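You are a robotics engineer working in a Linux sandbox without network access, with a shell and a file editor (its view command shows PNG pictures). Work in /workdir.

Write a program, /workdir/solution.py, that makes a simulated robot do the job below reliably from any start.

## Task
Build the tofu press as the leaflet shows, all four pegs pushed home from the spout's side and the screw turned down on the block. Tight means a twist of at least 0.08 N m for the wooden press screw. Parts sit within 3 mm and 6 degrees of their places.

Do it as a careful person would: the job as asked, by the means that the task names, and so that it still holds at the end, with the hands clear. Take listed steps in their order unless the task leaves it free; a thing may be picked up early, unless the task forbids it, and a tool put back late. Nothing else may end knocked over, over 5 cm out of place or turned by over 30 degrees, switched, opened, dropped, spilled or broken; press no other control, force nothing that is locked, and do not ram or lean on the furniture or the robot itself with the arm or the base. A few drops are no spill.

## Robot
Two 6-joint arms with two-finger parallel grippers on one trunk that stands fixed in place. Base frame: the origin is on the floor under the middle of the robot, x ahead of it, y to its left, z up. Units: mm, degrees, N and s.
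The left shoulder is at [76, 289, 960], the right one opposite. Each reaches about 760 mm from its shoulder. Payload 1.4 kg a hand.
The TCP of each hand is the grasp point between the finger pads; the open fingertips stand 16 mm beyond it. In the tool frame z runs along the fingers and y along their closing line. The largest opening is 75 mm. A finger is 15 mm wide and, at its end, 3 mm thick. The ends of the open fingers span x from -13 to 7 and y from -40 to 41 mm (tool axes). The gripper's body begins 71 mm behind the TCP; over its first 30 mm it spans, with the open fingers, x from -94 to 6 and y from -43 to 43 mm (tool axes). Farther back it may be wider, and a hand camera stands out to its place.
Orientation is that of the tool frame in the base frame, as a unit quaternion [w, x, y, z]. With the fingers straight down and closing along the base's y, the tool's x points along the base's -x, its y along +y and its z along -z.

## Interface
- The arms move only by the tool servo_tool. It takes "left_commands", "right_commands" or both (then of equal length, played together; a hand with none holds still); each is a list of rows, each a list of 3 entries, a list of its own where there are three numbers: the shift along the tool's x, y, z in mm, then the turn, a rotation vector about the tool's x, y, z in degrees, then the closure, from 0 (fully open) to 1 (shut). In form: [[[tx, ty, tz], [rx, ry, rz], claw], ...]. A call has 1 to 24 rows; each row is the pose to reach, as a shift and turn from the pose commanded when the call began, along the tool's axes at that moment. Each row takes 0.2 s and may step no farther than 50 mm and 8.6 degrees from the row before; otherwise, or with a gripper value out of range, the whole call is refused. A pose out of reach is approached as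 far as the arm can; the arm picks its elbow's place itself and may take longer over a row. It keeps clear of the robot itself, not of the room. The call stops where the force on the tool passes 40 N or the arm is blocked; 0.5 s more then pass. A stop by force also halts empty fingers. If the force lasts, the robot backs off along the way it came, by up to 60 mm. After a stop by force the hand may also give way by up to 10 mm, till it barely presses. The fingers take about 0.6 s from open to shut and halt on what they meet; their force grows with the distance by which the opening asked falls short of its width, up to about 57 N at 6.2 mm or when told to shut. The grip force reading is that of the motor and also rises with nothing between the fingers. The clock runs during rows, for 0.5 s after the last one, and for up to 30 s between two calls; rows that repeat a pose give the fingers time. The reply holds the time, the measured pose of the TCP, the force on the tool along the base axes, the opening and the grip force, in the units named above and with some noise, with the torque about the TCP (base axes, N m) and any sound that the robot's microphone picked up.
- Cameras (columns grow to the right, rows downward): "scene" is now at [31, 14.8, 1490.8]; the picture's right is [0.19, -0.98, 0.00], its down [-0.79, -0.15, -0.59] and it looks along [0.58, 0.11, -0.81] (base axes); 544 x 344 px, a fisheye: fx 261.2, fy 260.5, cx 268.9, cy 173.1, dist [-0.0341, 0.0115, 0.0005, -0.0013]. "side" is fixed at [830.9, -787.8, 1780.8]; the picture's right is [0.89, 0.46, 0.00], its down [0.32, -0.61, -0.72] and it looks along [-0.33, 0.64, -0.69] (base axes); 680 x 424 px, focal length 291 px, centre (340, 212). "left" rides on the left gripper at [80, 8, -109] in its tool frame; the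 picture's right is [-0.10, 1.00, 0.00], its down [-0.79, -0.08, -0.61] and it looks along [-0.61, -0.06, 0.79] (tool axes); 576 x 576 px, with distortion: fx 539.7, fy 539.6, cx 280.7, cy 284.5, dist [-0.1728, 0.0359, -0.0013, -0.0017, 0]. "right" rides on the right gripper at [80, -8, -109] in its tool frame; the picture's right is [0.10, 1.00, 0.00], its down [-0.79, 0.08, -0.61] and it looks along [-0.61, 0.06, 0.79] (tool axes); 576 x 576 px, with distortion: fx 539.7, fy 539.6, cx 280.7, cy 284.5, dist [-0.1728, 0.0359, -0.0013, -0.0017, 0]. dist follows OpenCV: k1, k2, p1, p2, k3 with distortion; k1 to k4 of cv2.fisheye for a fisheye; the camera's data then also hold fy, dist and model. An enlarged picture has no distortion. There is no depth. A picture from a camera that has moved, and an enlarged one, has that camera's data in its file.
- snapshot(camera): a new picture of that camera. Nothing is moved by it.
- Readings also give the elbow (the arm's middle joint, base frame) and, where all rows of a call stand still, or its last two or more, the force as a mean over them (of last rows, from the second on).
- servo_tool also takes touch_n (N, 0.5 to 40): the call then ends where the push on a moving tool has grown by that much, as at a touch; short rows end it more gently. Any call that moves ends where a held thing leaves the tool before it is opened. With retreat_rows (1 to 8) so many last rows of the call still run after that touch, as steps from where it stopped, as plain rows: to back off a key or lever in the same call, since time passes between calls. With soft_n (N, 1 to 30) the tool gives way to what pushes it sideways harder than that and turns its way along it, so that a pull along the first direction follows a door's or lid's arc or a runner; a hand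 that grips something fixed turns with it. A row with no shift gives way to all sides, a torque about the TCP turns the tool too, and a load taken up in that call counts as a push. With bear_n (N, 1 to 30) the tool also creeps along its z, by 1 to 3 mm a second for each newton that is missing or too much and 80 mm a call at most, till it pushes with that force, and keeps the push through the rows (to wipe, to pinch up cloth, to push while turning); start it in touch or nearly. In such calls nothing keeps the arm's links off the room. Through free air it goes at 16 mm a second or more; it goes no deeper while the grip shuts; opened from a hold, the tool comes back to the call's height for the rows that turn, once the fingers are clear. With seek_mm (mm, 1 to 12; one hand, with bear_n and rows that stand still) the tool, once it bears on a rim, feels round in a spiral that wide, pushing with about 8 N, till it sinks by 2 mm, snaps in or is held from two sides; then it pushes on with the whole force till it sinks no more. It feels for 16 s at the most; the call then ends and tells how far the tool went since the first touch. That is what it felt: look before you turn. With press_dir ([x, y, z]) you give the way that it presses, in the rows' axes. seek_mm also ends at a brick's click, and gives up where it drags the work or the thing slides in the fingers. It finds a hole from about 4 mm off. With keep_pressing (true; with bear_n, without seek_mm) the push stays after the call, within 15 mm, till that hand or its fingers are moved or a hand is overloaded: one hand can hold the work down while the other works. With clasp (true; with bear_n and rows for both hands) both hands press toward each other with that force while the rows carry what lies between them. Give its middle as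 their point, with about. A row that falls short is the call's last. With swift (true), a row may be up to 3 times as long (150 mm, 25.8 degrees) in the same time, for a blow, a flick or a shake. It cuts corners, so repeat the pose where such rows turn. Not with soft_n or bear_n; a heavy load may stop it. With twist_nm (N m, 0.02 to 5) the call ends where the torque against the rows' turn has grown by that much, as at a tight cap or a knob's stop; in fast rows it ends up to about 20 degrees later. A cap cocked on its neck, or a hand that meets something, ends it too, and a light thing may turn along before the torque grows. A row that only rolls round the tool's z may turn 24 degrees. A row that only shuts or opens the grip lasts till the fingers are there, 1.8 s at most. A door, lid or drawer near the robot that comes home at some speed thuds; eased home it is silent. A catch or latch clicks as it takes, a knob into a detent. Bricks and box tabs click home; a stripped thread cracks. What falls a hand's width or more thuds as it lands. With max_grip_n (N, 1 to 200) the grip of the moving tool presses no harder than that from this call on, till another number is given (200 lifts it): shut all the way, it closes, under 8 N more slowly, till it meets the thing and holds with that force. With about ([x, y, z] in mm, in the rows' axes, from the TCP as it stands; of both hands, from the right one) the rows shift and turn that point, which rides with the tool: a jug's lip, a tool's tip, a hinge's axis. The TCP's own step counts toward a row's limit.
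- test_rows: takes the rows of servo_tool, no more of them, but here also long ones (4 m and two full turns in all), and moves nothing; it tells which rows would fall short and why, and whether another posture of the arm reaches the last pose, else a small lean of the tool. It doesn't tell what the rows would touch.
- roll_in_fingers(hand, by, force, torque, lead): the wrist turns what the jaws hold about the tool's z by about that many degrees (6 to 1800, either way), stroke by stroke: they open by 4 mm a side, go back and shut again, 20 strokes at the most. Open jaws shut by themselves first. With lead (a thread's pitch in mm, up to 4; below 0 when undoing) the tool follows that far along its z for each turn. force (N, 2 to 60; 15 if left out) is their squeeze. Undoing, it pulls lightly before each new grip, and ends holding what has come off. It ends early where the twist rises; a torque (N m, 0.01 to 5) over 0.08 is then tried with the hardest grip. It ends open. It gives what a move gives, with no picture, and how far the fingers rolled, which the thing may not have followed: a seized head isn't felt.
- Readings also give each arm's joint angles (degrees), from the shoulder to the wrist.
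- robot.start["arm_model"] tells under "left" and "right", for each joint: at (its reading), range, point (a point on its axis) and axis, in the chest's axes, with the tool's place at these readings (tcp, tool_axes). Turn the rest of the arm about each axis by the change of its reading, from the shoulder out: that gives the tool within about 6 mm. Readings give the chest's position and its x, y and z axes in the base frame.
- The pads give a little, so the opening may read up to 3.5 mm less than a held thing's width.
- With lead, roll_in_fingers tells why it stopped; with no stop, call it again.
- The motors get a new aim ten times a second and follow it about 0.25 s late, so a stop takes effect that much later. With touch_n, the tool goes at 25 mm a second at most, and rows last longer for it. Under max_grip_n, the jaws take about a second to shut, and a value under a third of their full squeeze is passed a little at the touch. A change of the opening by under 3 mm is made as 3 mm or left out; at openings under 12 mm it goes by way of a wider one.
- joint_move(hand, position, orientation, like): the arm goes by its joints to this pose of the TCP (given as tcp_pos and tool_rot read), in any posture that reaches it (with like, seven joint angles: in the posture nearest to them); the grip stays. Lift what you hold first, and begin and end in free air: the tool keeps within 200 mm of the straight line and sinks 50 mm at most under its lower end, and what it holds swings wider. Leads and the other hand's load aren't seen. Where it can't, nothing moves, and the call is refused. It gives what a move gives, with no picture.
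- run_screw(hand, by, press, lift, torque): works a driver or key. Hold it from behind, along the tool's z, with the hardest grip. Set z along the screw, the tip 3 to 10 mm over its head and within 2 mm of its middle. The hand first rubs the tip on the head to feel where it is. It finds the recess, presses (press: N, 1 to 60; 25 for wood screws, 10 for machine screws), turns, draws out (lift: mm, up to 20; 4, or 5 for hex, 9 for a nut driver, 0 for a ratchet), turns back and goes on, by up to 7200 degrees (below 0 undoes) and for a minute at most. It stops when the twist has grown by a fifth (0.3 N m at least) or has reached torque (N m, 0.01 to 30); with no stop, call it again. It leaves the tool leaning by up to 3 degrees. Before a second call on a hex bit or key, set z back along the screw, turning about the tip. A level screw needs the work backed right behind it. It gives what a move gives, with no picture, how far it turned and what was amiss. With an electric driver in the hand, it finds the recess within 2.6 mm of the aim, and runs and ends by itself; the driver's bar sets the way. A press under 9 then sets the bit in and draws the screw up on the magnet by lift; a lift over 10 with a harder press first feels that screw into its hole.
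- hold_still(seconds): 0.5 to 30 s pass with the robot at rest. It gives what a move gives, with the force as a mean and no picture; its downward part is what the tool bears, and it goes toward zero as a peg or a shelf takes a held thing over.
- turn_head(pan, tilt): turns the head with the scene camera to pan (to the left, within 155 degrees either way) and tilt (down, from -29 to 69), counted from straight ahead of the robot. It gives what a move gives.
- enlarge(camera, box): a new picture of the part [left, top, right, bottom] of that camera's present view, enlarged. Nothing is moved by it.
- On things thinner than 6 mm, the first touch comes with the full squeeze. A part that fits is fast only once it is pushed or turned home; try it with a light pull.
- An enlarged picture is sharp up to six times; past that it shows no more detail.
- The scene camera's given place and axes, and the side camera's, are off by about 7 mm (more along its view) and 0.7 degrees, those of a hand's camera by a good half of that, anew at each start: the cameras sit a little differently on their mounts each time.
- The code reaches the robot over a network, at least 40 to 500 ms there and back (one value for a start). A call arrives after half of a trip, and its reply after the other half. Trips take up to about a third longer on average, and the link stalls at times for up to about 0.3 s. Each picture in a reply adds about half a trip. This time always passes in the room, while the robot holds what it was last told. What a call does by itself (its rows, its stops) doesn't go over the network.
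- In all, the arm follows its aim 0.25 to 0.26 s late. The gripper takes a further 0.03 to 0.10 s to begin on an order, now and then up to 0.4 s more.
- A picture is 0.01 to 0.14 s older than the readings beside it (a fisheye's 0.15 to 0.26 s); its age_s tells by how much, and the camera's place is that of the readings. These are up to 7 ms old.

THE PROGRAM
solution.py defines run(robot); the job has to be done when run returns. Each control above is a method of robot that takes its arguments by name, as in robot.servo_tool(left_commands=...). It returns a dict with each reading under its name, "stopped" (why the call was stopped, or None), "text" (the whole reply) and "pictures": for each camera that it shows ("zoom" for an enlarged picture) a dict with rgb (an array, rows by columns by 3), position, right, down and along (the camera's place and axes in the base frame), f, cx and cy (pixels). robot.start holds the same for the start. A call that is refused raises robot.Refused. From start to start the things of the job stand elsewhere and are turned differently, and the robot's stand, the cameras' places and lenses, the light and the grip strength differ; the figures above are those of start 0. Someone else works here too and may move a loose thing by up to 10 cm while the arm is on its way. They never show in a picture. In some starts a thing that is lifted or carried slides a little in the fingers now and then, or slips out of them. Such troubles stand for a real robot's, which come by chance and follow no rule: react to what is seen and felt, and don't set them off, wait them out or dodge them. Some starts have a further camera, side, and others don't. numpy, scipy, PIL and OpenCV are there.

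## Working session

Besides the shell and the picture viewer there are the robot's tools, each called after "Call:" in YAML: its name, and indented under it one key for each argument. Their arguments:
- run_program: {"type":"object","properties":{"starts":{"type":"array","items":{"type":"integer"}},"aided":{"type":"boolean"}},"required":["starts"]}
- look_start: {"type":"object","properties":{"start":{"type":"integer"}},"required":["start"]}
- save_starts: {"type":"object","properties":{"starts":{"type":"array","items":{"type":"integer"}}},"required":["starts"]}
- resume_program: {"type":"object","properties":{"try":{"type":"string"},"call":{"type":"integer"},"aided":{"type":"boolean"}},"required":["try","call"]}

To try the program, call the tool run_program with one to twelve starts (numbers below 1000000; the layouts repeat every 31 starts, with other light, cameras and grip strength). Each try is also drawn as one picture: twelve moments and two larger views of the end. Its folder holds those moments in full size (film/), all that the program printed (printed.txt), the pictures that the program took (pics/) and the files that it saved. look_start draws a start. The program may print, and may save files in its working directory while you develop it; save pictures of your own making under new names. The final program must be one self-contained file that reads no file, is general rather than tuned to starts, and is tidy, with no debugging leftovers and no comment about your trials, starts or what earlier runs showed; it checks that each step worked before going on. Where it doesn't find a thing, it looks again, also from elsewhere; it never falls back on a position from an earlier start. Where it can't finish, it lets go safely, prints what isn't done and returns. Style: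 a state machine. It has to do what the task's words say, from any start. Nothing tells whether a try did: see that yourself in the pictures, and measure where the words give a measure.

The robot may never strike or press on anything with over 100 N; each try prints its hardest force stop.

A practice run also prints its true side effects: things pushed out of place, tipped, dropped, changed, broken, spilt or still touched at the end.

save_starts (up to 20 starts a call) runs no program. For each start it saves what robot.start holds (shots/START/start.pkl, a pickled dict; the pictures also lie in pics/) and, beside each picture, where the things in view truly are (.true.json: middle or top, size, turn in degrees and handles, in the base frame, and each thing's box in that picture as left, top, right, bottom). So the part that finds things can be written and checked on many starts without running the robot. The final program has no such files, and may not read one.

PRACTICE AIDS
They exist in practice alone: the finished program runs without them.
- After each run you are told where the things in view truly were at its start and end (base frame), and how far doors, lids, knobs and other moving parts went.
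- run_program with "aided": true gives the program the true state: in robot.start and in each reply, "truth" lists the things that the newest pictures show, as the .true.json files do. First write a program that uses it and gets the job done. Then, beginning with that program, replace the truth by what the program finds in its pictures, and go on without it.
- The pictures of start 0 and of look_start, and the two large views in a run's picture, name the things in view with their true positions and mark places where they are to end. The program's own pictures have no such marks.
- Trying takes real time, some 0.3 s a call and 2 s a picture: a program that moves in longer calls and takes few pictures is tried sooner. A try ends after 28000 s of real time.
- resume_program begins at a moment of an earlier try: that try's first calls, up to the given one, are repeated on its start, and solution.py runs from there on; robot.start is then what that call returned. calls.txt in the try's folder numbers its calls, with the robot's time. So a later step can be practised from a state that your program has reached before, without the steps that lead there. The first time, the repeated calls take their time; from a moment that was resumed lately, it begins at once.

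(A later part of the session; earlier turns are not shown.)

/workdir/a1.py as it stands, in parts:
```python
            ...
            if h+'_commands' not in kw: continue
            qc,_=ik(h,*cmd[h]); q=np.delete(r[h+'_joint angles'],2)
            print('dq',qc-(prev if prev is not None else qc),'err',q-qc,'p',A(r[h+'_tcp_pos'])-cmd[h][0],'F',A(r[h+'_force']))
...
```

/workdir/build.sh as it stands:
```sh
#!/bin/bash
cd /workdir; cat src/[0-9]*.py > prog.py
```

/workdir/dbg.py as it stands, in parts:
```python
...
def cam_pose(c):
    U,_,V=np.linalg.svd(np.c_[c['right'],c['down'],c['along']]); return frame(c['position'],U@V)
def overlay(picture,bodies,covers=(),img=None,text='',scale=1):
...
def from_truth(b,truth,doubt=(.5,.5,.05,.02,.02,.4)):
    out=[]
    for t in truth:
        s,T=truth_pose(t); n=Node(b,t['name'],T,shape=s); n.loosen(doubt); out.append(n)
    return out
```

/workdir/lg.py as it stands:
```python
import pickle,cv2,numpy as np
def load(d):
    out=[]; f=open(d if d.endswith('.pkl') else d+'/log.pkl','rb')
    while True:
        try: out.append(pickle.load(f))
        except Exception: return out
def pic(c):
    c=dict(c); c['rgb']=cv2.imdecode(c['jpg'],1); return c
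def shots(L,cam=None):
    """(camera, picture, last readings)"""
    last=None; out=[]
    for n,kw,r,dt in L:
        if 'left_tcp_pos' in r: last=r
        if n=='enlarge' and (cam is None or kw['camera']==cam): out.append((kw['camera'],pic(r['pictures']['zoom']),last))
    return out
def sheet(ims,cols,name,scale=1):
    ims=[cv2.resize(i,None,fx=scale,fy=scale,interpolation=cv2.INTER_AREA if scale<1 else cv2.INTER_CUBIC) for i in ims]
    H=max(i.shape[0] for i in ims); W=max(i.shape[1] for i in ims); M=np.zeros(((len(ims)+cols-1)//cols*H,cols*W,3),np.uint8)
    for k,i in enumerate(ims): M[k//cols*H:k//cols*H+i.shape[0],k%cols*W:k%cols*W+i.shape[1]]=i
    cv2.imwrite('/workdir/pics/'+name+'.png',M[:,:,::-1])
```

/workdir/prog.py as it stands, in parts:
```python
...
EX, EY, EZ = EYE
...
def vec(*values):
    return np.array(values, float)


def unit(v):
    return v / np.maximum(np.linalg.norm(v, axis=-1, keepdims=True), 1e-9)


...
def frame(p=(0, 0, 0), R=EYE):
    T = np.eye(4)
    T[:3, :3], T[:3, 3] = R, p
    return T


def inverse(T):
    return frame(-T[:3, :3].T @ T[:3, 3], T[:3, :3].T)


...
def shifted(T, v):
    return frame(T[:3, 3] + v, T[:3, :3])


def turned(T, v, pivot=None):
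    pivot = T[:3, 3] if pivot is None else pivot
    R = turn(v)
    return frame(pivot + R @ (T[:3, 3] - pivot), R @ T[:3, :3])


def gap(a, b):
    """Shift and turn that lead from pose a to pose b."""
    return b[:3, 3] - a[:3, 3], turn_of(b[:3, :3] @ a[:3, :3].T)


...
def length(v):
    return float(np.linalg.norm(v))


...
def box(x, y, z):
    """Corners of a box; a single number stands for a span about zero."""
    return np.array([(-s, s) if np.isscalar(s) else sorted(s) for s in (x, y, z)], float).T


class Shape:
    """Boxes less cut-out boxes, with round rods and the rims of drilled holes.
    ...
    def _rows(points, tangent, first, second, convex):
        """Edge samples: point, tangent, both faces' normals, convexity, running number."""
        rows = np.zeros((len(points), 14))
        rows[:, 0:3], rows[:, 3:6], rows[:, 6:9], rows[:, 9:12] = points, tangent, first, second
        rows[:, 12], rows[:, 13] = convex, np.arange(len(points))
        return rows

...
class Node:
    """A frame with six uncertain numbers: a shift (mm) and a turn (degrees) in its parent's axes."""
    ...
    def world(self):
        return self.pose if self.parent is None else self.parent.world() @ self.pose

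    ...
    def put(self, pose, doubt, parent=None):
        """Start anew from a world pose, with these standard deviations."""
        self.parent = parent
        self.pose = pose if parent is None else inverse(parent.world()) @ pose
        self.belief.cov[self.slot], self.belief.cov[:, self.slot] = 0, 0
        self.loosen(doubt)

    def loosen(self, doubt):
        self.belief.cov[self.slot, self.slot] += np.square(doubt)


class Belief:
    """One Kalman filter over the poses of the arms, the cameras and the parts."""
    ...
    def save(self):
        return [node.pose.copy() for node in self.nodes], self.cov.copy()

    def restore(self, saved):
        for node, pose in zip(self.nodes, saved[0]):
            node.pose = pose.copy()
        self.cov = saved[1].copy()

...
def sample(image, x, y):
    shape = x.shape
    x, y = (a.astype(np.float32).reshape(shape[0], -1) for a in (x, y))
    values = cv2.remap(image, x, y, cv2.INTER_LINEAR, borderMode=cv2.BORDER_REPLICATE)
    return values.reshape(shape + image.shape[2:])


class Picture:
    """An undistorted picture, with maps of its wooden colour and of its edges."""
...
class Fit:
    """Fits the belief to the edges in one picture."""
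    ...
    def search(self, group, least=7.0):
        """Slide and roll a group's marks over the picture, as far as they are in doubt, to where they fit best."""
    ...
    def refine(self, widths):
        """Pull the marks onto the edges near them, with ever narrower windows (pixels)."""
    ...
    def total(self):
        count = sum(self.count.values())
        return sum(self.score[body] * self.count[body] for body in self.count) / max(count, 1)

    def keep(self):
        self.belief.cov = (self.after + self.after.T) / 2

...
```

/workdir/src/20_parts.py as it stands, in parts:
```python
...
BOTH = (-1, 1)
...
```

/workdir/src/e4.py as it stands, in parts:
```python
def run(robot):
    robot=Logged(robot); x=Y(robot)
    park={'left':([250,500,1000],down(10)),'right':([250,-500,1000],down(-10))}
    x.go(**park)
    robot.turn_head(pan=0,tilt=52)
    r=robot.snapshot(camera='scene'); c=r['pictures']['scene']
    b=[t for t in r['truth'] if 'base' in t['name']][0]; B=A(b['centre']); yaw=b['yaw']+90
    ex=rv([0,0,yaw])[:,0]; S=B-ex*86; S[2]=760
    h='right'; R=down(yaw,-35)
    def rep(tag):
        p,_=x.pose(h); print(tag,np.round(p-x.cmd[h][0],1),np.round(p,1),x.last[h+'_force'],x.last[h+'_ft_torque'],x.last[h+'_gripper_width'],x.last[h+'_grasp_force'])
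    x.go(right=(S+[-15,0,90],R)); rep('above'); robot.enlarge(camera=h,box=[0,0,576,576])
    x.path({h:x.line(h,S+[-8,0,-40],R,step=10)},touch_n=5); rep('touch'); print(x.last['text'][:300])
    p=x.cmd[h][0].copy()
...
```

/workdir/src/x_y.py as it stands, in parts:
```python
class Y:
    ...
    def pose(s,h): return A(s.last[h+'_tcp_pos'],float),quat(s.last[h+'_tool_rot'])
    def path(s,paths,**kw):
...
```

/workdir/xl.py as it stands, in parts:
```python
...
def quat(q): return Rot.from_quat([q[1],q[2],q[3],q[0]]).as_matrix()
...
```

```bash
cd /workdir; cat >> src/20_parts.py <<'E'

TRAY = dict(add=[box(165, 132.5, (0, 11))], cut=[box(161, 128.5, (7, 11))])
LEFT_TRAY = Shape("green", add=TRAY["add"] + [box((-126, -90), (-105, -69), (7, 31)), box((-97, -88), (-43, 118), (7, 11))],
                  cut=[], rims=[(2, vec(-108, -87, 31), 10, 1)])
RIGHT_TRAY = Shape("green", **TRAY)


class Finger(Shape):
    """A wedge: its pad is the plane y = 0, and it thickens toward the given side."""
    PROFILE = np.array([(16, -5, 2.5), (6, -13, 4.5), (-10, -25.5, 7.7), (-30, -49.5, 15.4), (-52, -92, 24.0)])
    FRONT = 7.0

    def __init__(self, side):
        z, back, thick = self.PROFILE[::-1].T
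        levels = np.linspace(z[0], z[-1], 13)
        add = [box((np.interp(a, z, back), self.FRONT), (0, side * np.interp(a, z, thick)), (a, b))
               for a, b in zip(levels, levels[1:])]
        super().__init__("finger", add + [box((-94, 9), (0, side * 25), (-71, z[0]))])
        rows = []
        pad = np.c_[back, 0 * z, z]
        flank = np.c_[0 * z + self.FRONT, side * thick, z]
        for line, first, second in ((pad, -side * EY, -EX), (flank, EX, side * EY)):
            for a, b in zip(line, line[1:]):
                share = np.arange(0.75, length(b - a), self.STEP)[:, None] / length(b - a)
                rows.append(self._rows(a + share * (b - a), unit(b - a), first, second, 1))
        self.edges = np.vstack(rows)

    def outline(self, eye):
        return self.edges.copy()


FINGERS = [Finger(side) for side in BOTH]
PALM = Shape("finger", add=[box((-94, 9), 60, (-110, -63))])
E
sed -i 's/^LEFT_TRAY.*/LEFT_TRAY = Shape("green", add=[box(165, 132.5, (0, 7)), box((-126, -90), (-105, -69), (7, 31)), box((-97, -88), (-43, 118), (7, 11))],/' src/20_parts.py
./build.sh; cat > t2.py <<'E'
from dbg import *
from xl import quat
import sys
def read_pose(r,h): return frame(r[h+'_tcp_pos'],quat(r[h+'_tool_rot']))
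def mount_of(S,h):
    T=[inverse(read_pose(r,h))@cam_pose(c) for _,c,r in S]
    return frame(np.mean([t[:3,3] for t in T],0),Rotation.from_matrix([t[:3,:3] for t in T]).mean().as_matrix())
if __name__=='__main__':
  ims=[]
  for st in [1,3,4,6,7,8,9,10,11,13,15,16]:
    L=load('runs/005_start%d'%st)
    for h in ['left','right']:
        S=shots(L,h); M=mount_of(S,h)
        b=Belief(); hand=Node(b,'hand',frame()); eye=Node(b,'eye',M.copy(),hand); eye.loosen([4,4,4,.4,.4,.4])
        F=[Node(b,'f',frame(),hand,s) for s in FINGERS]
        op=np.median([c['rgb'] for _,c,r in S[:-1]],0)
        for img,c,r in [(op,S[0][1],S[0][2]),(S[-1][1]['rgb'],S[-1][1],S[-1][2])]:
            for f,s in zip(F,BOTH): f.pose=frame([0,s*r[h+'_gripper_width']/2,0])
            p=Picture(dict(c,rgb=img),eye,(1,1,1)); f=Fit(b,p,F); f.search(F); f.refine([8,6,4,2.5,1.5]); f.keep()
            if st in (3,8): ims.append(overlay(p,F))
        print(st,h,M[:3,3],gap(M,eye.pose),'%.2f'%f.total(),c['f'],c['cx'],c['cy'])
  sheet(ims[:6],3,'m')
E
python t2.py
```

```text
1 left [  80.19    7.53 -109.71] (array([-2.53,  3.  ,  0.9 ]), array([ 0.18,  0.88, -0.32])) 0.17 480.0 278.2 282.8
1 right [  80.47   -8.68 -109.45] (array([ 0.58,  1.92, -1.28]), array([ 0.34,  0.38, -0.01])) 0.28 480.0 278.2 282.8
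3 left [  79.83    8.04 -109.92] (array([ 0.78, -5.06,  4.02]), array([-0.06,  0.49, -0.05])) 0.29 480.0 278.2 282.8
3 right [  79.59   -8.41 -109.54] (array([ 3.83, -3.38, -6.38]), array([-0.24,  0.66,  0.23])) 0.24 480.0 278.2 282.8
4 left [  80.11    7.31 -109.84] (array([0.54, 2.3 , 0.07]), array([-0.1 ,  0.93,  0.02])) 0.38 480.0 278.2 282.8
4 right [  80.55   -8.81 -110.02] (array([-2.94, -0.77,  8.74]), array([-0.43,  0.75,  0.09])) 0.30 480.0 278.2 282.8
6 left [  80.09    8.1  -109.54] (array([ 3.12,  0.26, -3.1 ]), array([-0.34,  0.61, -0.02])) 0.30 480.0 278.2 282.8
6 right [  79.57   -8.1  -109.5 ] (array([ 0.91,  3.32, -4.5 ]), array([-0.12,  0.7 ,  0.32])) 0.26 480.0 278.2 282.8
7 left [  81.79    8.14 -108.78] (array([-4.77, -2.69, -3.65]), array([-0.44, -0.27,  0.12])) 0.29 480.0 278.2 282.8
7 right [  80.64   -7.52 -109.77] (array([-2.15, -0.28,  1.11]), array([-0.09,  0.68,  0.1 ])) 0.32 480.0 278.2 282.8
8 left [  80.08    7.83 -109.7 ] (array([-0.1 ,  3.03,  4.47]), array([0.12, 0.86, 0.23])) 0.47 480.0 278.2 282.8
8 right [  80.22   -8.42 -109.48] (array([0.25, 2.46, 0.67]), array([-0.1 , -0.08,  1.9 ])) 0.19 480.0 278.2 282.8
9 left [  79.74    8.02 -109.37] (array([ 4.52,  2.47, -5.87]), array([0.02, 0.65, 0.38])) 0.23 480.0 278.2 282.8
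9 right [  80.45   -7.51 -109.36] (array([ 2.69, -0.4 , -3.44]), array([-0.24,  0.81,  0.32])) 0.33 480.0 278.2 282.8
10 left [  79.97    7.57 -109.5 ] (array([ 3.4 ,  0.95, -0.6 ]), array([-0.29,  0.1 ,  0.05])) 0.20 480.0 278.2 282.8
10 right [  79.52   -8.05 -109.48] (array([-4.73,  2.37,  4.09]), array([ 0.15,  0.7 , -0.14])) 0.31 480.0 278.2 282.8
11 left [  80.22    8.07 -109.75] (array([ 4.04,  3.04, -3.86]), array([-0.13,  0.63,  0.09])) 0.27 480.0 278.2 282.8
11 right [  80.13   -7.08 -109.38] (array([-3.68,  1.82,  6.04]), array([ 0.16,  0.64, -0.02])) 0.34 480.0 278.2 282.8
13 left [  79.95    7.6  -109.29] (array([ 0.2 , -1.98,  1.18]), array([0.13, 0.75, 0.34])) 0.50 480.0 278.2 282.8
13 right [  79.48   -8.22 -109.39] (array([ 1.88, -1.56,  0.65]), array([0.05, 0.89, 0.31])) 0.32 480.0 278.2 282.8
15 left [  81.01    7.96 -109.48] (array([-1.07, -1.38, -4.58]), array([ 0.07, -0.45,  1.39])) 0.10 480.0 278.2 282.8
15 right [  80.65   -7.57 -109.88] (array([-1.34, -1.11, -0.6 ]), array([ 0.09,  0.59, -0.19])) 0.28 480.0 278.2 282.8
16 left [  80.05    7.55 -109.79] (array([ 3.09, -0.71,  3.43]), array([ 0.01,  0.85, -0.4 ])) 0.34 480.0 278.2 282.8
16 right [  79.8    -8.3  -109.53] (array([-0.21, -1.88,  1.15]), array([-0.32,  0.76,  0.23])) 0.34 480.0 278.2 282.8
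```

View /workdir/pics/m.png

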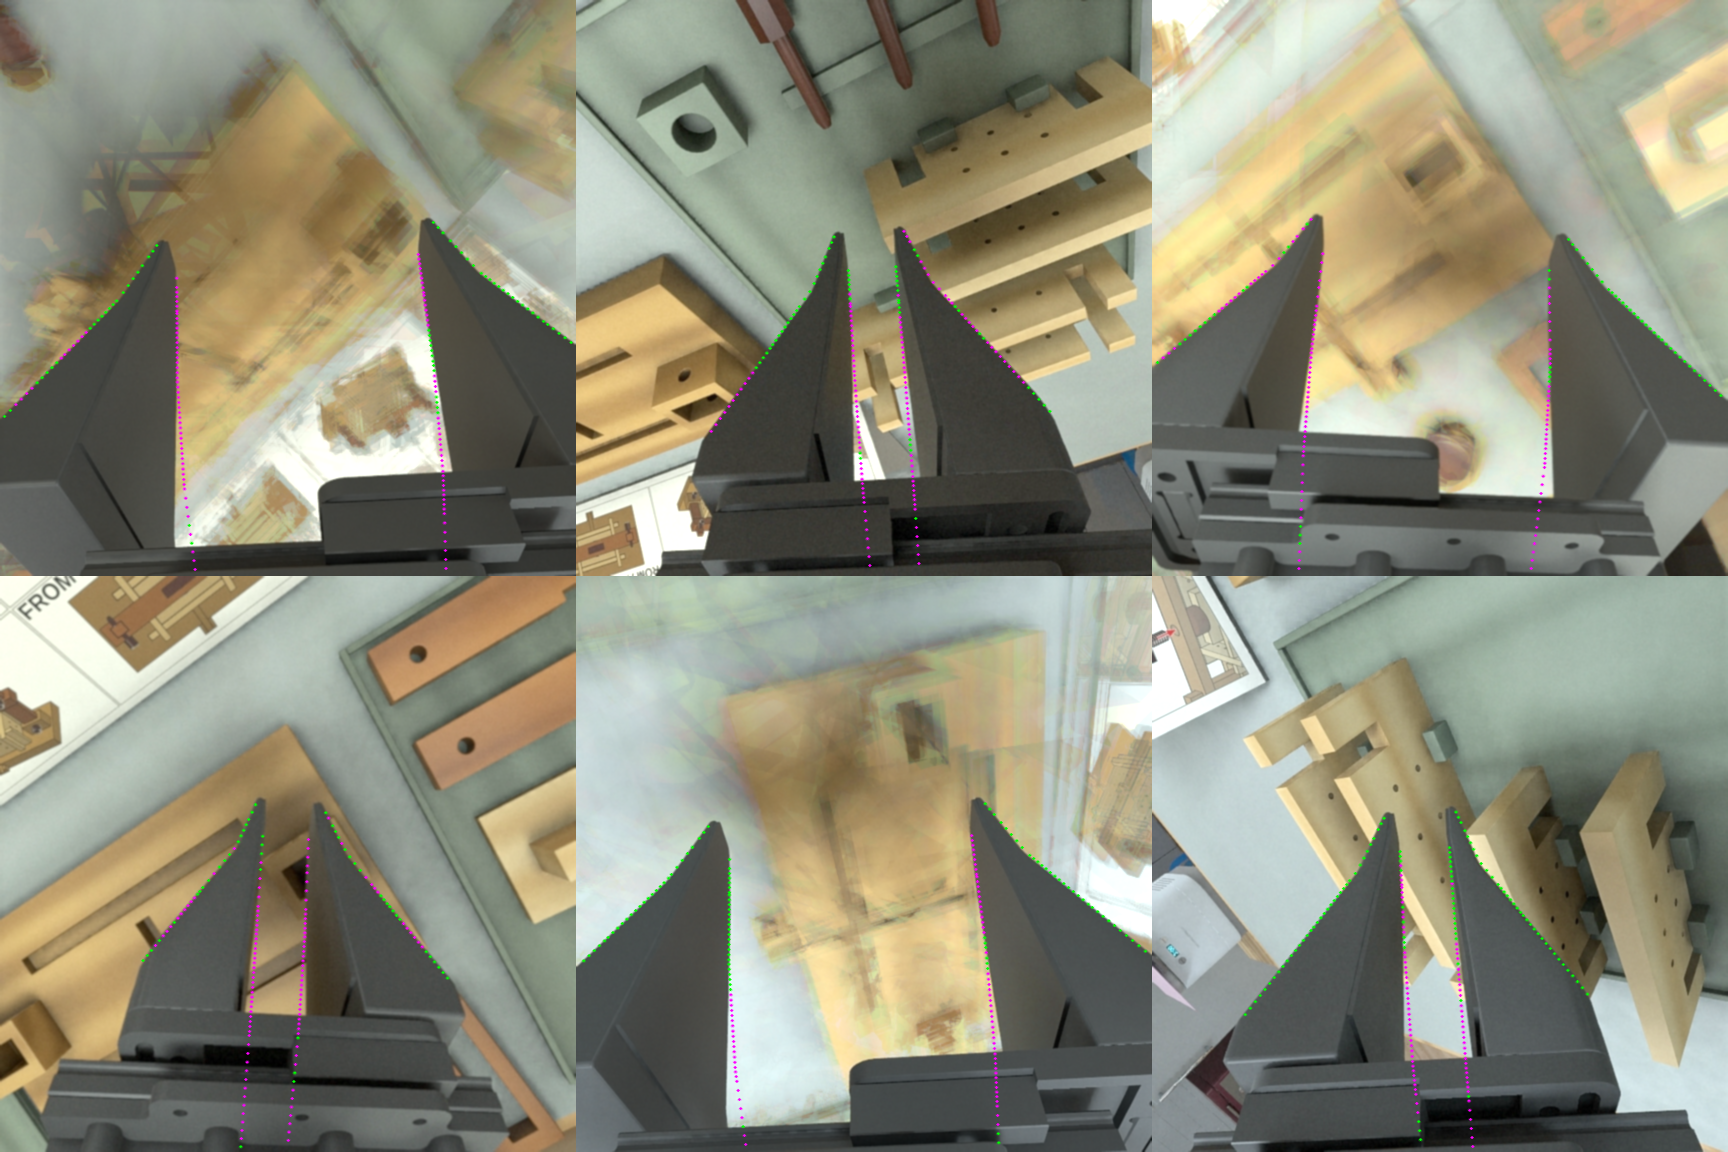

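```bash
cd /workdir; cat > t3.py <<'E'
from t2 import *
from scipy.optimize import least_squares
from scipy.sparse import lil_matrix
import os
if not os.path.exists('fing.pkl'):
  D=[]
  for st in [1,3,4,6,7,8,9,10,11,13,15,16]:
    L=load('runs/005_start%d'%st)
    for h in ['left','right']:
        S=shots(L,h); M=mount_of(S,h); M[:3,3]=[80,8 if h=='left' else -8,-109.5]
        op=np.percentile([c['rgb'] for _,c,r in S[:-1]],60,axis=0).astype(np.uint8)
        D.append((st,h,M,[(op,S[0][2][h+'_gripper_width']),(S[-1][1]['rgb'],S[-1][2][h+'_gripper_width'])]))
  pickle.dump(D,open('fing.pkl','wb'))
D=pickle.load(open('fing.pkl','rb'))
# chain of vertices along the silhouette: flank from base to tip, then the pad's back edge
V0=np.array([(7,23,-48),(7,15.4,-30),(7,7.7,-10),(7,4.5,6),(7,2.5,16),(7,0,16),(-5,0,16),(-13,0,6),(-25.5,0.5,-10),(-49.5,1.5,-30)],float)
cx=np.array([278.2,282.8])-.5
def samples(V):
    P=[];T=[]
    for k,(a,b) in enumerate(zip(V,V[1:])):
        n=[10,10,8,6,3,4,6,10,12][k]; s=(np.arange(n)+.5)[:,None]/n; P.append(a+s*(b-a)); T.append(np.tile(unit(b-a),(n,1)))
    return np.vstack(P),np.vstack(T)
def proj_(P,M,m,w,s):
    E=shifted(turned(M,m[3:]),m[:3]); Q=(P+[0,w/2,0])*[1,s,1]; q=(Q-E[:3,3])@E[:3,:3]
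    return cx+480*q[:,:2]/q[:,2:]
G=[[cv2.GaussianBlur(im.astype(np.float32).max(2),(0,0),1.0) for im,w in d[3]] for d in D]
x=np.r_[V0.ravel(),np.zeros(6*len(D))]
def un(x): return x[:30].reshape(10,3),x[30:].reshape(-1,6)
# coarse start from the darkness of the inside against the outside
for i,d in enumerate(D):
    P,T=samples(V0); best=(-1e9,)
    for a in np.arange(-12,12.1,1):
      for b in np.arange(-12,12.1,1):
       for c in (-6,0,6):
        m=np.r_[d[2][:3,:3]@[a,b,c],0,0,0]; sc=0
        for s in BOTH:
            u=proj_(P,d[2],m,d[3][0][1],s); t=unit(proj_(P+.1*T,d[2],m,d[3][0][1],s)-u); n=s*np.c_[-t[:,1],t[:,0]]
            f=lambda k: np.log(sample(G[i][0],*(u+k*n).T[:,:,None])+10)
            sc+=np.clip(f(4)-f(-4),-.7,.7).sum()
        if sc>best[0]: best=(sc,m)
    x[30+6*i:36+6*i]=best[1]
for reach in [14,10,8,6,5,4,4]:
    V,m=un(x); P,T=samples(V); obs=[]
    for i,d in enumerate(D):
        for j,(im,w) in enumerate(d[3]):
            for s in BOTH:
                u=proj_(P,d[2],m[i],w,s); t=unit(proj_(P+.1*T,d[2],m[i],w,s)-u); n=s*np.c_[-t[:,1],t[:,0]]
                k=np.arange(-reach,reach+.1,.25); pr=sample(G[i][j],u[:,:1]+n[:,:1]*k,u[:,1:]+n[:,1:]*k); g=pr[:,4:]-pr[:,:-4]
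                g=cv2.blur(g,(5,1)); a=g.argmax(1); ok=(g.max(1)>8)&(a>0)&(a<g.shape[1]-1)&(u>5).all(1)&(u[:,0]<570)&(u[:,1]<440)
                obs.append((i,w,s,u+n*k[2:-2][a][:,None],n,ok))
    def res(x):
        V,m=un(x); P,T=samples(V)
        r=[((proj_(P,D[i][2],m[i],w,s)-q)*n).sum(1)*ok for i,w,s,q,n,ok in obs]
        r=np.concatenate(r); r=np.sign(r)*np.sqrt(2*np.log1p((r/.7)**2/2))*.6
        W=np.ones((10,3))*.4; W[4:7,2]=3; W[4:8,1]=1.5; W[:6,0]=1
        return np.r_[r,(m/[3,3,3,.3,.3,.3]).ravel(),((V-V0)*W).ravel()]
    n0=len(P); Sp=lil_matrix((len(res(x)),len(x)),dtype=int); Sp[:len(obs)*n0,:30]=1; Sp[-30:,:30]=1
    for k,o in enumerate(obs): Sp[k*n0:(k+1)*n0,30+6*o[0]:36+6*o[0]]=1
    for k in range(6*len(D)): Sp[len(obs)*n0+k,30+k]=1
    S=least_squares(res,x,jac_sparsity=Sp,max_nfev=12,x_scale='jac'); x=S.x; print(reach,S.cost,np.median(np.abs(S.fun[S.fun!=0]))/.6*.7)
V,m=un(x); print(V); print(m.mean(0),m.std(0)); print(m)
ims=[]
for i in (2,3,10):
  for im,w in D[i][3]:
    im=im.copy()
    for s in BOTH:
        for u in proj_(samples(V)[0],D[i][2],m[i],w,s): cv2.circle(im,(int(u[0]*16),int(u[1]*16)),12,(0,255,0),-1,cv2.LINE_AA,4)
    ims.append(im[180:480])
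sheet(ims,2,'m',1.4); pickle.dump({(d[0],d[1]):m[i] for i,d in enumerate(D)},open('mounts.pkl','wb'))
E
time python t3.py
```

```text
14 465.3634340605725 0.13772319117652967
10 288.1155906175565 0.09359460485108467
8 234.1450185587158 0.030260897905987377
6 188.4215214271604 0.022198782772605858
5 170.52423936518545 0.018348955554266605
4 155.87910651755476 0.01820365241455843
4 156.8599427581012 0.01485294323489183
[[  6.95  22.87 -48.05]
 [  6.9   15.34 -29.98]
 [  6.78   7.61 -11.28]
 [  6.52   4.52   6.94]
 [  6.84   2.6   16.09]
 [  6.19   0.03  15.93]
 [ -4.15   0.01  15.92]
 [-16.35   0.05   2.72]
 [-26.76   0.72  -8.88]
 [-47.52   2.14 -31.76]]
[ 0.79  0.18  0.49 -0.07  0.02  0.09] [3.75 2.27 4.12 0.24 0.12 0.26]
[[-0.83  2.08 -0.45  0.12  0.23 -0.51]
 [ 1.91  1.45 -0.96  0.46 -0.2   0.  ]
 [ 1.33 -5.11  3.75 -0.12 -0.02 -0.06]
 [ 4.87 -3.94 -6.68 -0.31 -0.05  0.24]
 [ 2.31  1.42 -1.21 -0.27  0.21 -0.04]
 [-0.81 -1.65  6.77 -0.48  0.07  0.18]
 [ 4.88  0.64 -4.5  -0.29 -0.    0.03]
 [ 1.78  3.71 -4.79 -0.01  0.05  0.49]
 [-5.58 -2.58  1.85 -0.54  0.06  0.27]
 [-0.09  0.15  0.59 -0.07 -0.09  0.09]
 [ 1.45  2.76  3.87 -0.01  0.08  0.22]
 [-5.3   1.84  7.34 -0.11 -0.15  0.19]
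 [ 5.94  2.55 -7.16 -0.06  0.01  0.4 ]
 [ 4.9   0.03 -3.87 -0.26 -0.02  0.32]
 [ 1.62  0.62  3.09 -0.18  0.11  0.12]
 [-4.44  2.25  4.03  0.25  0.17 -0.26]
 [ 5.97  2.72 -4.96 -0.3  -0.09 -0.03]
 [-2.73  2.74  6.3   0.22  0.03 -0.06]
 [ 1.83 -2.21  0.51  0.12 -0.05  0.43]
 [ 2.67 -1.7   0.48  0.05  0.2   0.37]
 [-8.42  0.35  4.87  0.27 -0.13 -0.03]
 [ 0.46 -0.7  -1.    0.09 -0.05 -0.16]
 [ 4.74 -1.19  2.8   0.03  0.02 -0.43]
 [ 0.49 -1.87  1.17 -0.27  0.22  0.38]]
real	0m37.581s
user	0m37.162s
sys	0m0.531s
```

View /workdir/pics/m.png

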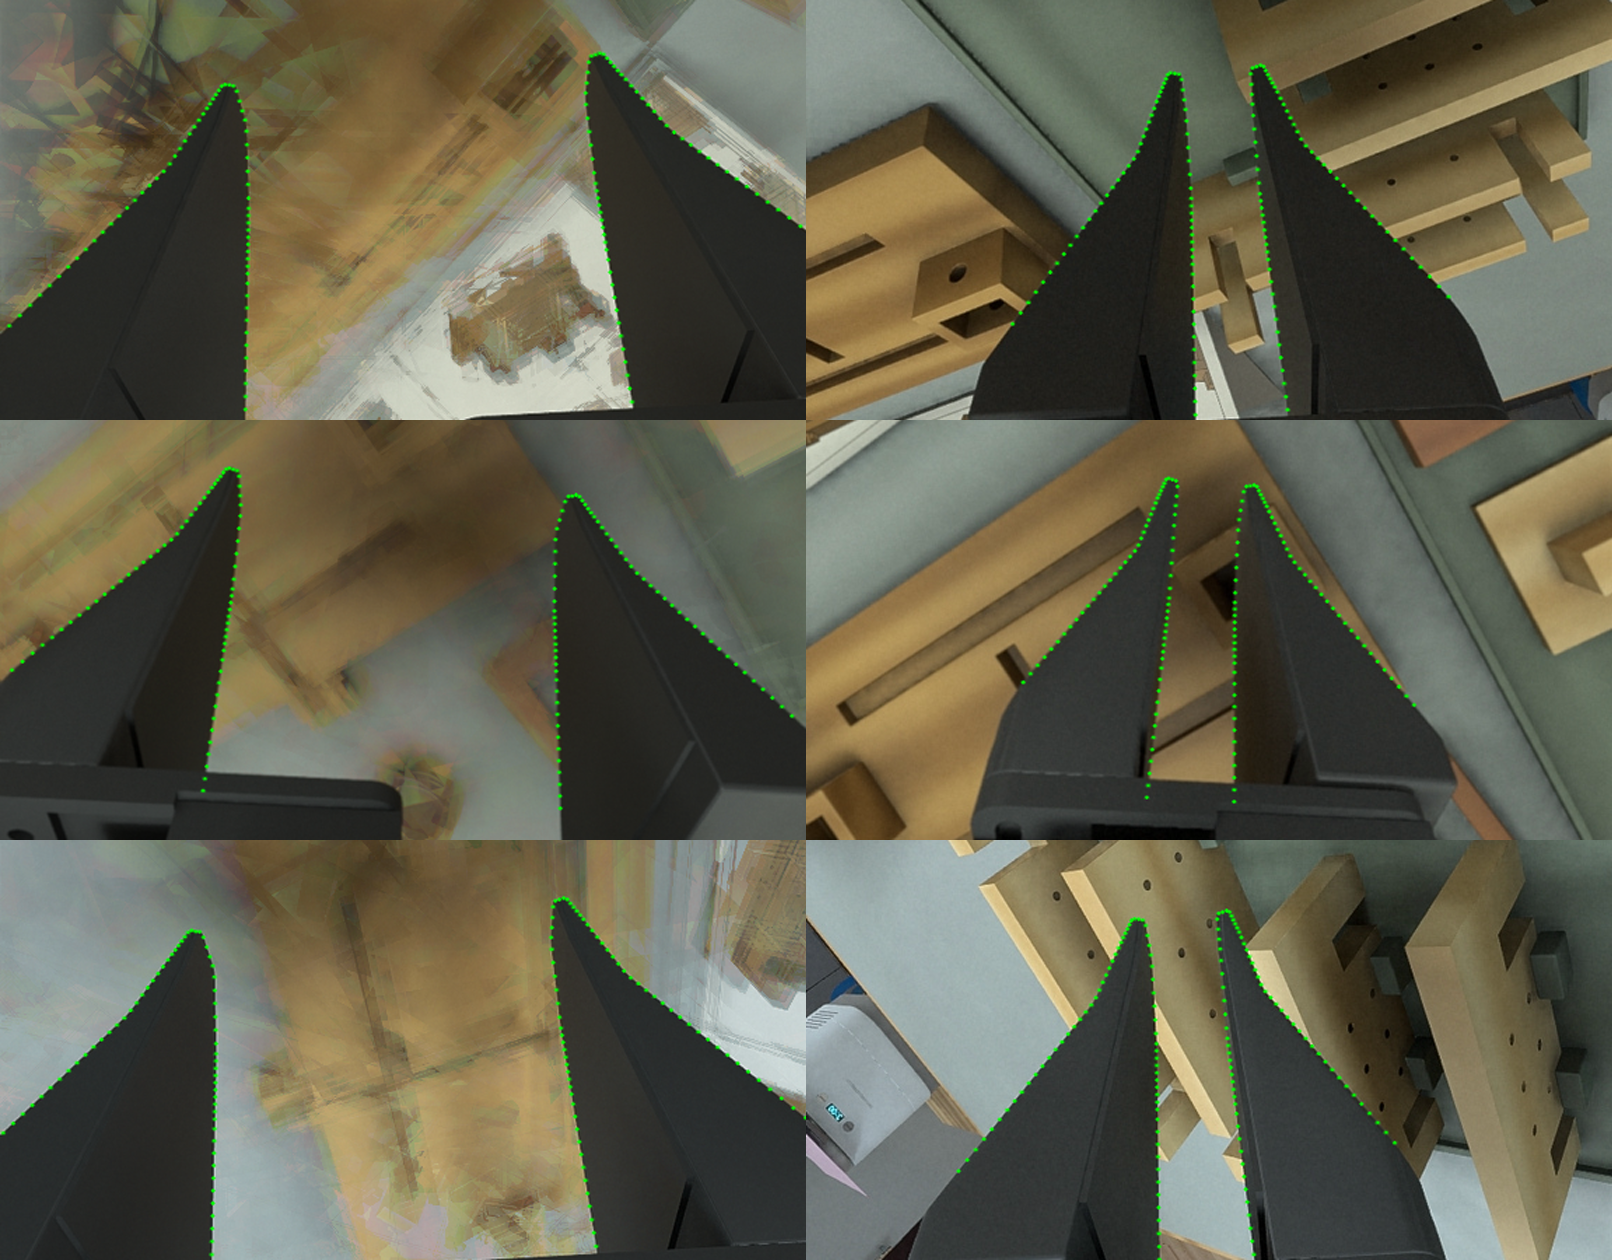

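```bash
cd /workdir; python - <<'E'
s=open('src/20_parts.py').read()
a=s.index('class Finger'); 
s=s[:a]+'''class Finger(Shape):
    """A wedge whose pad is the plane y = 0 and which thickens toward one side."""
    PROFILE = np.array([(-52, -92, 24.0), (-42, -69, 20.3), (-31, -49, 15.8), (-10, -27, 7.5), (3, -16, 5.2), (16, -5, 2.6)])
    OUTLINE = np.array([(6.95, 22.87, -48.05), (6.9, 15.34, -29.98), (6.78, 7.61, -11.28), (6.52, 4.52, 6.94),
                        (6.84, 2.6, 16.09), (6.19, 0.03, 15.93), (-4.15, 0.01, 15.92), (-16.35, 0.05, 2.72),
                        (-26.76, 0.72, -8.88), (-43.4, 1.86, -27.2)])

    def __init__(self, side):
        z, back, thick = self.PROFILE.T
        levels = np.linspace(z[0], z[-1], 13)
        add = [box((np.interp(a, z, back), 7), (0, side * np.interp(a, z, thick)), (a, b))
               for a, b in zip(levels, levels[1:])]
        super().__init__("finger", add + [box((-94, 9), (0, side * 25), (-71, z[0]))])
        line, rows = self.OUTLINE * (1, side, 1), []
        for a, b in zip(line, line[1:]):
            share = np.arange(0.75, length(b - a), self.STEP)[:, None] / length(b - a)
            outward = unit(np.cross(b - a, a - vec(80, 0, -109))) * side
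            rows.append(self._rows(a + share * (b - a), unit(b - a), outward, outward, 1))
        self.edges = np.vstack(rows)

    def outline(self, eye):
        return self.edges.copy()


FINGERS = [Finger(side) for side in BOTH]
PALM = Shape("finger", add=[box((-94, 11), 60, (-110, -60))])
'''
open('src/20_parts.py','w').write(s)
E
./build.sh; cat > t4.py <<'E'
from t2 import *
MT=pickle.load(open('mounts.pkl','rb'))
def nominal(S,h):
    M=mount_of(S,h); M[:3,3]=[80,8 if h=='left' else -8,-109.5]; return M
def white_of(c):
    a=c['rgb'].reshape(-1,3)[::7].astype(float); s=(a.max(1)-a.min(1))/(a.max(1)+1); k=(s<.2)&(a.mean(1)>60)
    return np.ones(3)
def fit_start(st,show=None):
    L=load('runs/005_start%d'%st); b=Belief()
    truth=[r['truth'] for n,kw,r,dt in L if n=='snapshot'][0]
    bodies=from_truth(b,truth); H=shots(L,'scene')
    head=Node(b,'head',cam_pose(H[0][1])); head.loosen([7,7,7,.7,.7,.7]); out=[]; ims=[]
    for _,c,r in H[:4]:
        p=Picture(c,head,(1,1,1)); F=Fit(b,p,bodies); F.search(bodies); F.refine([6,4,2.5,1.5]); F.keep()
        out.append(dict(cam='scene',pic=c,eye=head,score=F.total(),r=r))
    for h in ['left','right']:
        S=shots(L,h); M=nominal(S,h); m=MT[st,h]; M=shifted(turned(M,m[3:]),m[:3])
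        hand=Node(b,h,frame()); eye=Node(b,'eye',M,hand); fing=[Node(b,'f',frame(),hand,s) for s in FINGERS]+[Node(b,'palm',frame(),hand,PALM)]
        for _,c,r in S:
            T=cam_pose(c)@inverse(nominal(S,h)); best=None
            for f,s in zip(fing,BOTH): f.pose=frame([0,s*r[h+'_gripper_width']/2,0])
            p=Picture(c,eye,(1,1,1)); sv=b.save(); prior=[T]
            if out[-1]['cam']==h and out[-1]['score']>.4: prior.append(T@inverse(out[-1]['read'])@out[-1]['hand'])
            for T0 in prior[::-1]:
                b.restore(sv); hand.put(T0,[7,7,7,2.5,2.5,2.5])
                F=Fit(b,p,bodies,fing); F.search(bodies); F.refine([12,9,6,4,2.5,1.5]); F.keep()
                if best is None or F.total()>best[0]: best=(F.total(),b.save())
                if best[0]>.5: break
            b.restore(best[1])
            if best[0]<.35: Tn=hand.pose.copy(); b.restore(sv); hand.pose=Tn
            out.append(dict(cam=h,pic=c,eye=eye.world(),read=T,hand=hand.pose.copy(),score=best[0],r=r,cov=b.cov[np.ix_(hand.slot,hand.slot)],fing=[f.world() for f in fing]))
            if show==h: ims.append(overlay(p,bodies+fing[:2],fing[2:],text='%.2f'%best[0]))
    for o in out[:4]: o['eye']=head.pose.copy()
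    if show: sheet(ims[:7]+ims[-3:-1],3,'m')
    return dict(views=out,things=[(n.name,n.pose) for n in bodies],truth=truth)
if __name__=='__main__':
  for st in map(int,sys.argv[1:]):
    R=fit_start(st,'left' if len(sys.argv)==2 else None); 
    for o in R['views']: o['pic']={k:v for k,v in o['pic'].items() if k!='rgb'}
    pickle.dump(R,open('runs/005_start%d/fit.pkl'%st,'wb'))
    print(st,' '.join('%.2f'%o['score'] for o in R['views']))
    if len(sys.argv)==2:
      for o in R['views'][4:]: print(o['cam'][0],'%.2f'%o['score'],*gap(o['read'],o['hand']),np.sqrt(np.diag(o['cov'])),o['r'][o['cam']+'_joint angles'])
E
time python t4.py 3
```

```text
3 0.84 0.76 0.77 0.86 0.65 0.64 0.72 0.61 0.61 0.59 0.62 0.62 0.62 0.62 0.65 0.65 0.63 0.63 0.64 0.75 0.79 0.77 0.75 0.70 0.69 0.71 0.66 0.66 0.65 0.70 0.72 0.73 0.72 0.71 0.72 0.72 0.72 0.72 0.72 0.72 0.75 0.79
l 0.65 [ 1.19 -7.23  0.54] [-1.1  -3.36  2.95] [0.36 0.51 0.35 0.14 0.13 0.13] [23.3, 53.4, 0.0, 48.7, 67.7, 84.5, 20.4]
l 0.64 [ -0.56 -10.05   1.56] [-1.34 -3.54  2.5 ] [0.5  0.58 0.52 0.15 0.16 0.12] [22.3, 37.2, 0.0, 74.4, 61.7, 95.2, -16.7]
l 0.72 [ 3.71 -3.93  5.9 ] [-1.   -2.3   2.75] [0.46 0.53 0.49 0.15 0.18 0.1 ] [21.1, 49.5, 0.0, 53.8, 64.1, 80.4, 64.4]
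l 0.61 [ 0.77 -3.96 -0.37] [-0.41 -3.16  2.18] [0.42 0.3  0.44 0.1  0.14 0.09] [10.9, 50.1, 0.0, 62.2, 60.4, 74.3, -40.4]
l 0.61 [ 0.06 -9.66  1.98] [-1.67 -3.77  3.31] [0.3  0.49 0.35 0.14 0.13 0.14] [26.7, 41.5, 0.0, 77.6, 45.9, 99.8, 29.7]
l 0.59 [ 1.34 -1.21 -1.18] [-0.17 -3.11  2.32] [0.47 0.34 0.45 0.09 0.12 0.09] [3.5, 36.1, 0.0, 84.8, 53.9, 69.1, -24.3]
l 0.62 [ -3.64 -10.66  -0.72] [-2.5  -3.84  2.6 ] [0.31 0.44 0.44 0.13 0.14 0.1 ] [34.4, 50.4, 0.0, 62.0, 62.6, 118.2, -8.6]
l 0.62 [ -3.72 -11.73   0.25] [-2.23 -3.67  2.7 ] [0.32 0.46 0.44 0.12 0.13 0.1 ] [34.6, 50.4, 0.0, 60.5, 64.7, 118.3, -8.2]
l 0.62 [ -3.97 -12.15   0.18] [-2.3  -3.77  2.66] [0.31 0.44 0.42 0.12 0.13 0.1 ] [34.5, 50.3, 0.0, 61.6, 62.9, 118.3, -8.2]
l 0.62 [ -4.71 -13.33  -0.4 ] [-2.3  -3.76  2.59] [0.29 0.44 0.38 0.12 0.13 0.1 ] [34.4, 52.3, 0.0, 58.6, 63.9, 118.3, -8.2]
l 0.65 [ -3.31 -11.26  -3.31] [-2.26 -4.23  2.72] [0.3  0.39 0.41 0.12 0.13 0.09] [34.6, 51.9, 0.0, 61.2, 63.0, 118.3, -8.2]
l 0.65 [ -3.89 -12.91  -2.71] [-2.19 -4.26  2.5 ] [0.3  0.4  0.44 0.12 0.14 0.1 ] [34.2, 50.7, 0.0, 63.4, 61.8, 118.3, -8.4]
l 0.63 [ -3.46 -10.48  -1.32] [-2.22 -4.02  2.73] [0.31 0.4  0.43 0.11 0.13 0.1 ] [34.5, 50.8, 0.0, 62.3, 62.7, 118.3, -8.1]
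l 0.63 [ -3.59 -11.56  -1.22] [-2.37 -3.96  2.63] [0.31 0.41 0.42 0.12 0.13 0.1 ] [34.7, 50.9, 0.0, 61.7, 62.9, 118.4, -7.9]
l 0.64 [ -3.53 -11.46  -1.39] [-2.36 -3.97  2.63] [0.3  0.41 0.42 0.12 0.13 0.1 ] [34.7, 50.9, 0.0, 61.5, 63.0, 118.4, -7.8]
l 0.75 [-2.25  3.13 -3.06] [ 2.6  -3.48  2.31] [0.36 0.34 0.37 0.11 0.14 0.08] [-17.3, 50.5, 0.0, 63.6, 73.2, 61.4, 15.6]
l 0.79 [-1.13  3.62 -1.03] [ 2.09 -3.58  2.87] [0.38 0.4  0.38 0.11 0.14 0.08] [-14.7, 43.7, 0.0, 65.4, 72.0, 70.2, 7.0]
l 0.77 [-0.29 -2.9   1.1 ] [ 0.14 -4.84  2.86] [0.35 0.42 0.42 0.12 0.13 0.09] [3.7, 28.2, 0.0, 90.3, 54.7, 95.2, -18.2]
l 0.75 [ 0.36 -3.15  0.61] [ 0.22 -4.85  2.9 ] [0.32 0.34 0.37 0.08 0.12 0.08] [3.7, 28.3, 0.0, 90.3, 54.7, 95.2, -18.2]
r 0.70 [ 1.37 -1.49 -2.2 ] [ 0.8   1.79 -1.3 ] [0.47 0.43 0.41 0.14 0.15 0.08] [28.8, 48.6, 0.0, 57.5, 70.8, 103.4, -26.7]
r 0.69 [ 3.17 -3.34 -4.83] [ 0.64  2.43 -1.15] [0.52 0.49 0.43 0.18 0.17 0.08] [34.3, 46.2, 0.0, 62.8, 64.4, 111.6, -60.8]
r 0.71 [ 2.03 -0.32 -2.93] [ 0.79  2.06 -0.96] [0.49 0.45 0.41 0.14 0.16 0.08] [30.4, 63.0, 0.0, 26.7, 87.8, 103.2, -23.8]
r 0.66 [ 1.86 -2.46  0.93] [ 0.26  2.62 -0.94] [0.57 0.35 0.62 0.2  0.22 0.12] [25.0, 38.1, 0.0, 80.6, 59.1, 88.1, -83.3]
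r 0.66 [-0.19 -1.32 -0.11] [ 0.86  1.89 -0.96] [0.36 0.26 0.35 0.1  0.09 0.07] [16.1, 34.9, 0.0, 85.5, 49.8, 77.2, -35.8]
r 0.65 [ 2.56 -3.67 -2.88] [ 0.32  2.7  -0.76] [0.37 0.31 0.31 0.13 0.14 0.07] [25.9, 30.0, 0.0, 96.0, 36.2, 90.3, -117.5]
r 0.70 [ 2.12 -4.05 -5.14] [ 0.92  1.92 -0.85] [0.69 0.56 0.41 0.17 0.21 0.06] [29.9, 32.6, 0.0, 82.4, 42.8, 107.3, -110.5]
r 0.72 [ 2.34 -4.07 -5.24] [ 0.86  1.99 -0.87] [0.73 0.64 0.43 0.19 0.22 0.06] [30.4, 32.6, 0.0, 80.2, 45.3, 107.4, -110.0]
r 0.73 [ 1.8  -2.95 -5.  ] [ 0.81  1.96 -0.78] [0.75 0.62 0.42 0.19 0.23 0.06] [30.3, 32.7, 0.0, 81.3, 43.7, 107.4, -110.1]
r 0.72 [ 3.66 -3.9  -5.27] [ 0.81  2.46 -0.82] [0.7  0.55 0.39 0.17 0.22 0.06] [30.4, 34.4, 0.0, 80.1, 43.8, 107.4, -110.0]
r 0.71 [ 2.04 -2.31 -5.68] [ 0.78  2.23 -0.74] [0.65 0.52 0.38 0.17 0.21 0.06] [30.2, 34.3, 0.0, 80.9, 43.6, 107.3, -110.1]
r 0.72 [ 2.25 -3.45 -5.4 ] [ 0.69  2.21 -0.89] [0.61 0.5  0.36 0.16 0.2  0.06] [30.9, 33.6, 0.0, 82.6, 43.4, 107.4, -109.5]
r 0.72 [ 1.31 -0.89 -5.5 ] [ 0.69  2.23 -0.63] [0.61 0.5  0.36 0.16 0.2  0.06] [30.6, 33.6, 0.0, 82.6, 43.4, 107.3, -109.9]
r 0.72 [ 1.98 -2.97 -5.49] [ 0.76  2.11 -0.84] [0.64 0.52 0.37 0.17 0.21 0.06] [30.3, 33.6, 0.0, 82.3, 43.1, 107.4, -110.2]
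r 0.72 [ 1.82 -2.71 -5.62] [ 0.78  2.11 -0.76] [0.65 0.52 0.38 0.16 0.21 0.06] [30.3, 33.6, 0.0, 82.0, 43.1, 107.4, -110.1]
r 0.72 [ 1.7   0.05 -6.22] [ 0.77  1.91 -0.81] [0.76 0.64 0.48 0.21 0.22 0.09] [27.4, 66.4, 0.0, 16.8, 82.0, 107.5, -67.4]
r 0.72 [ 3.01 -2.22 -6.53] [ 0.89  2.12 -1.06] [0.76 0.65 0.47 0.21 0.22 0.07] [27.5, 66.6, 0.0, 16.2, 83.5, 108.8, -73.1]
r 0.75 [ 1.39 -2.41 -8.64] [ 0.84  1.84 -0.72] [0.97 0.74 0.52 0.23 0.31 0.07] [27.9, 46.9, 0.0, 60.2, 50.1, 113.6, -117.4]
r 0.79 [ 0.86 -2.95 -8.04] [ 1.01  1.7  -0.64] [1.16 0.66 0.51 0.2  0.37 0.06] [27.9, 46.7, 0.0, 60.5, 49.9, 113.6, -117.4]
real	0m9.135s
user	0m16.684s
sys	0m0.386s
```

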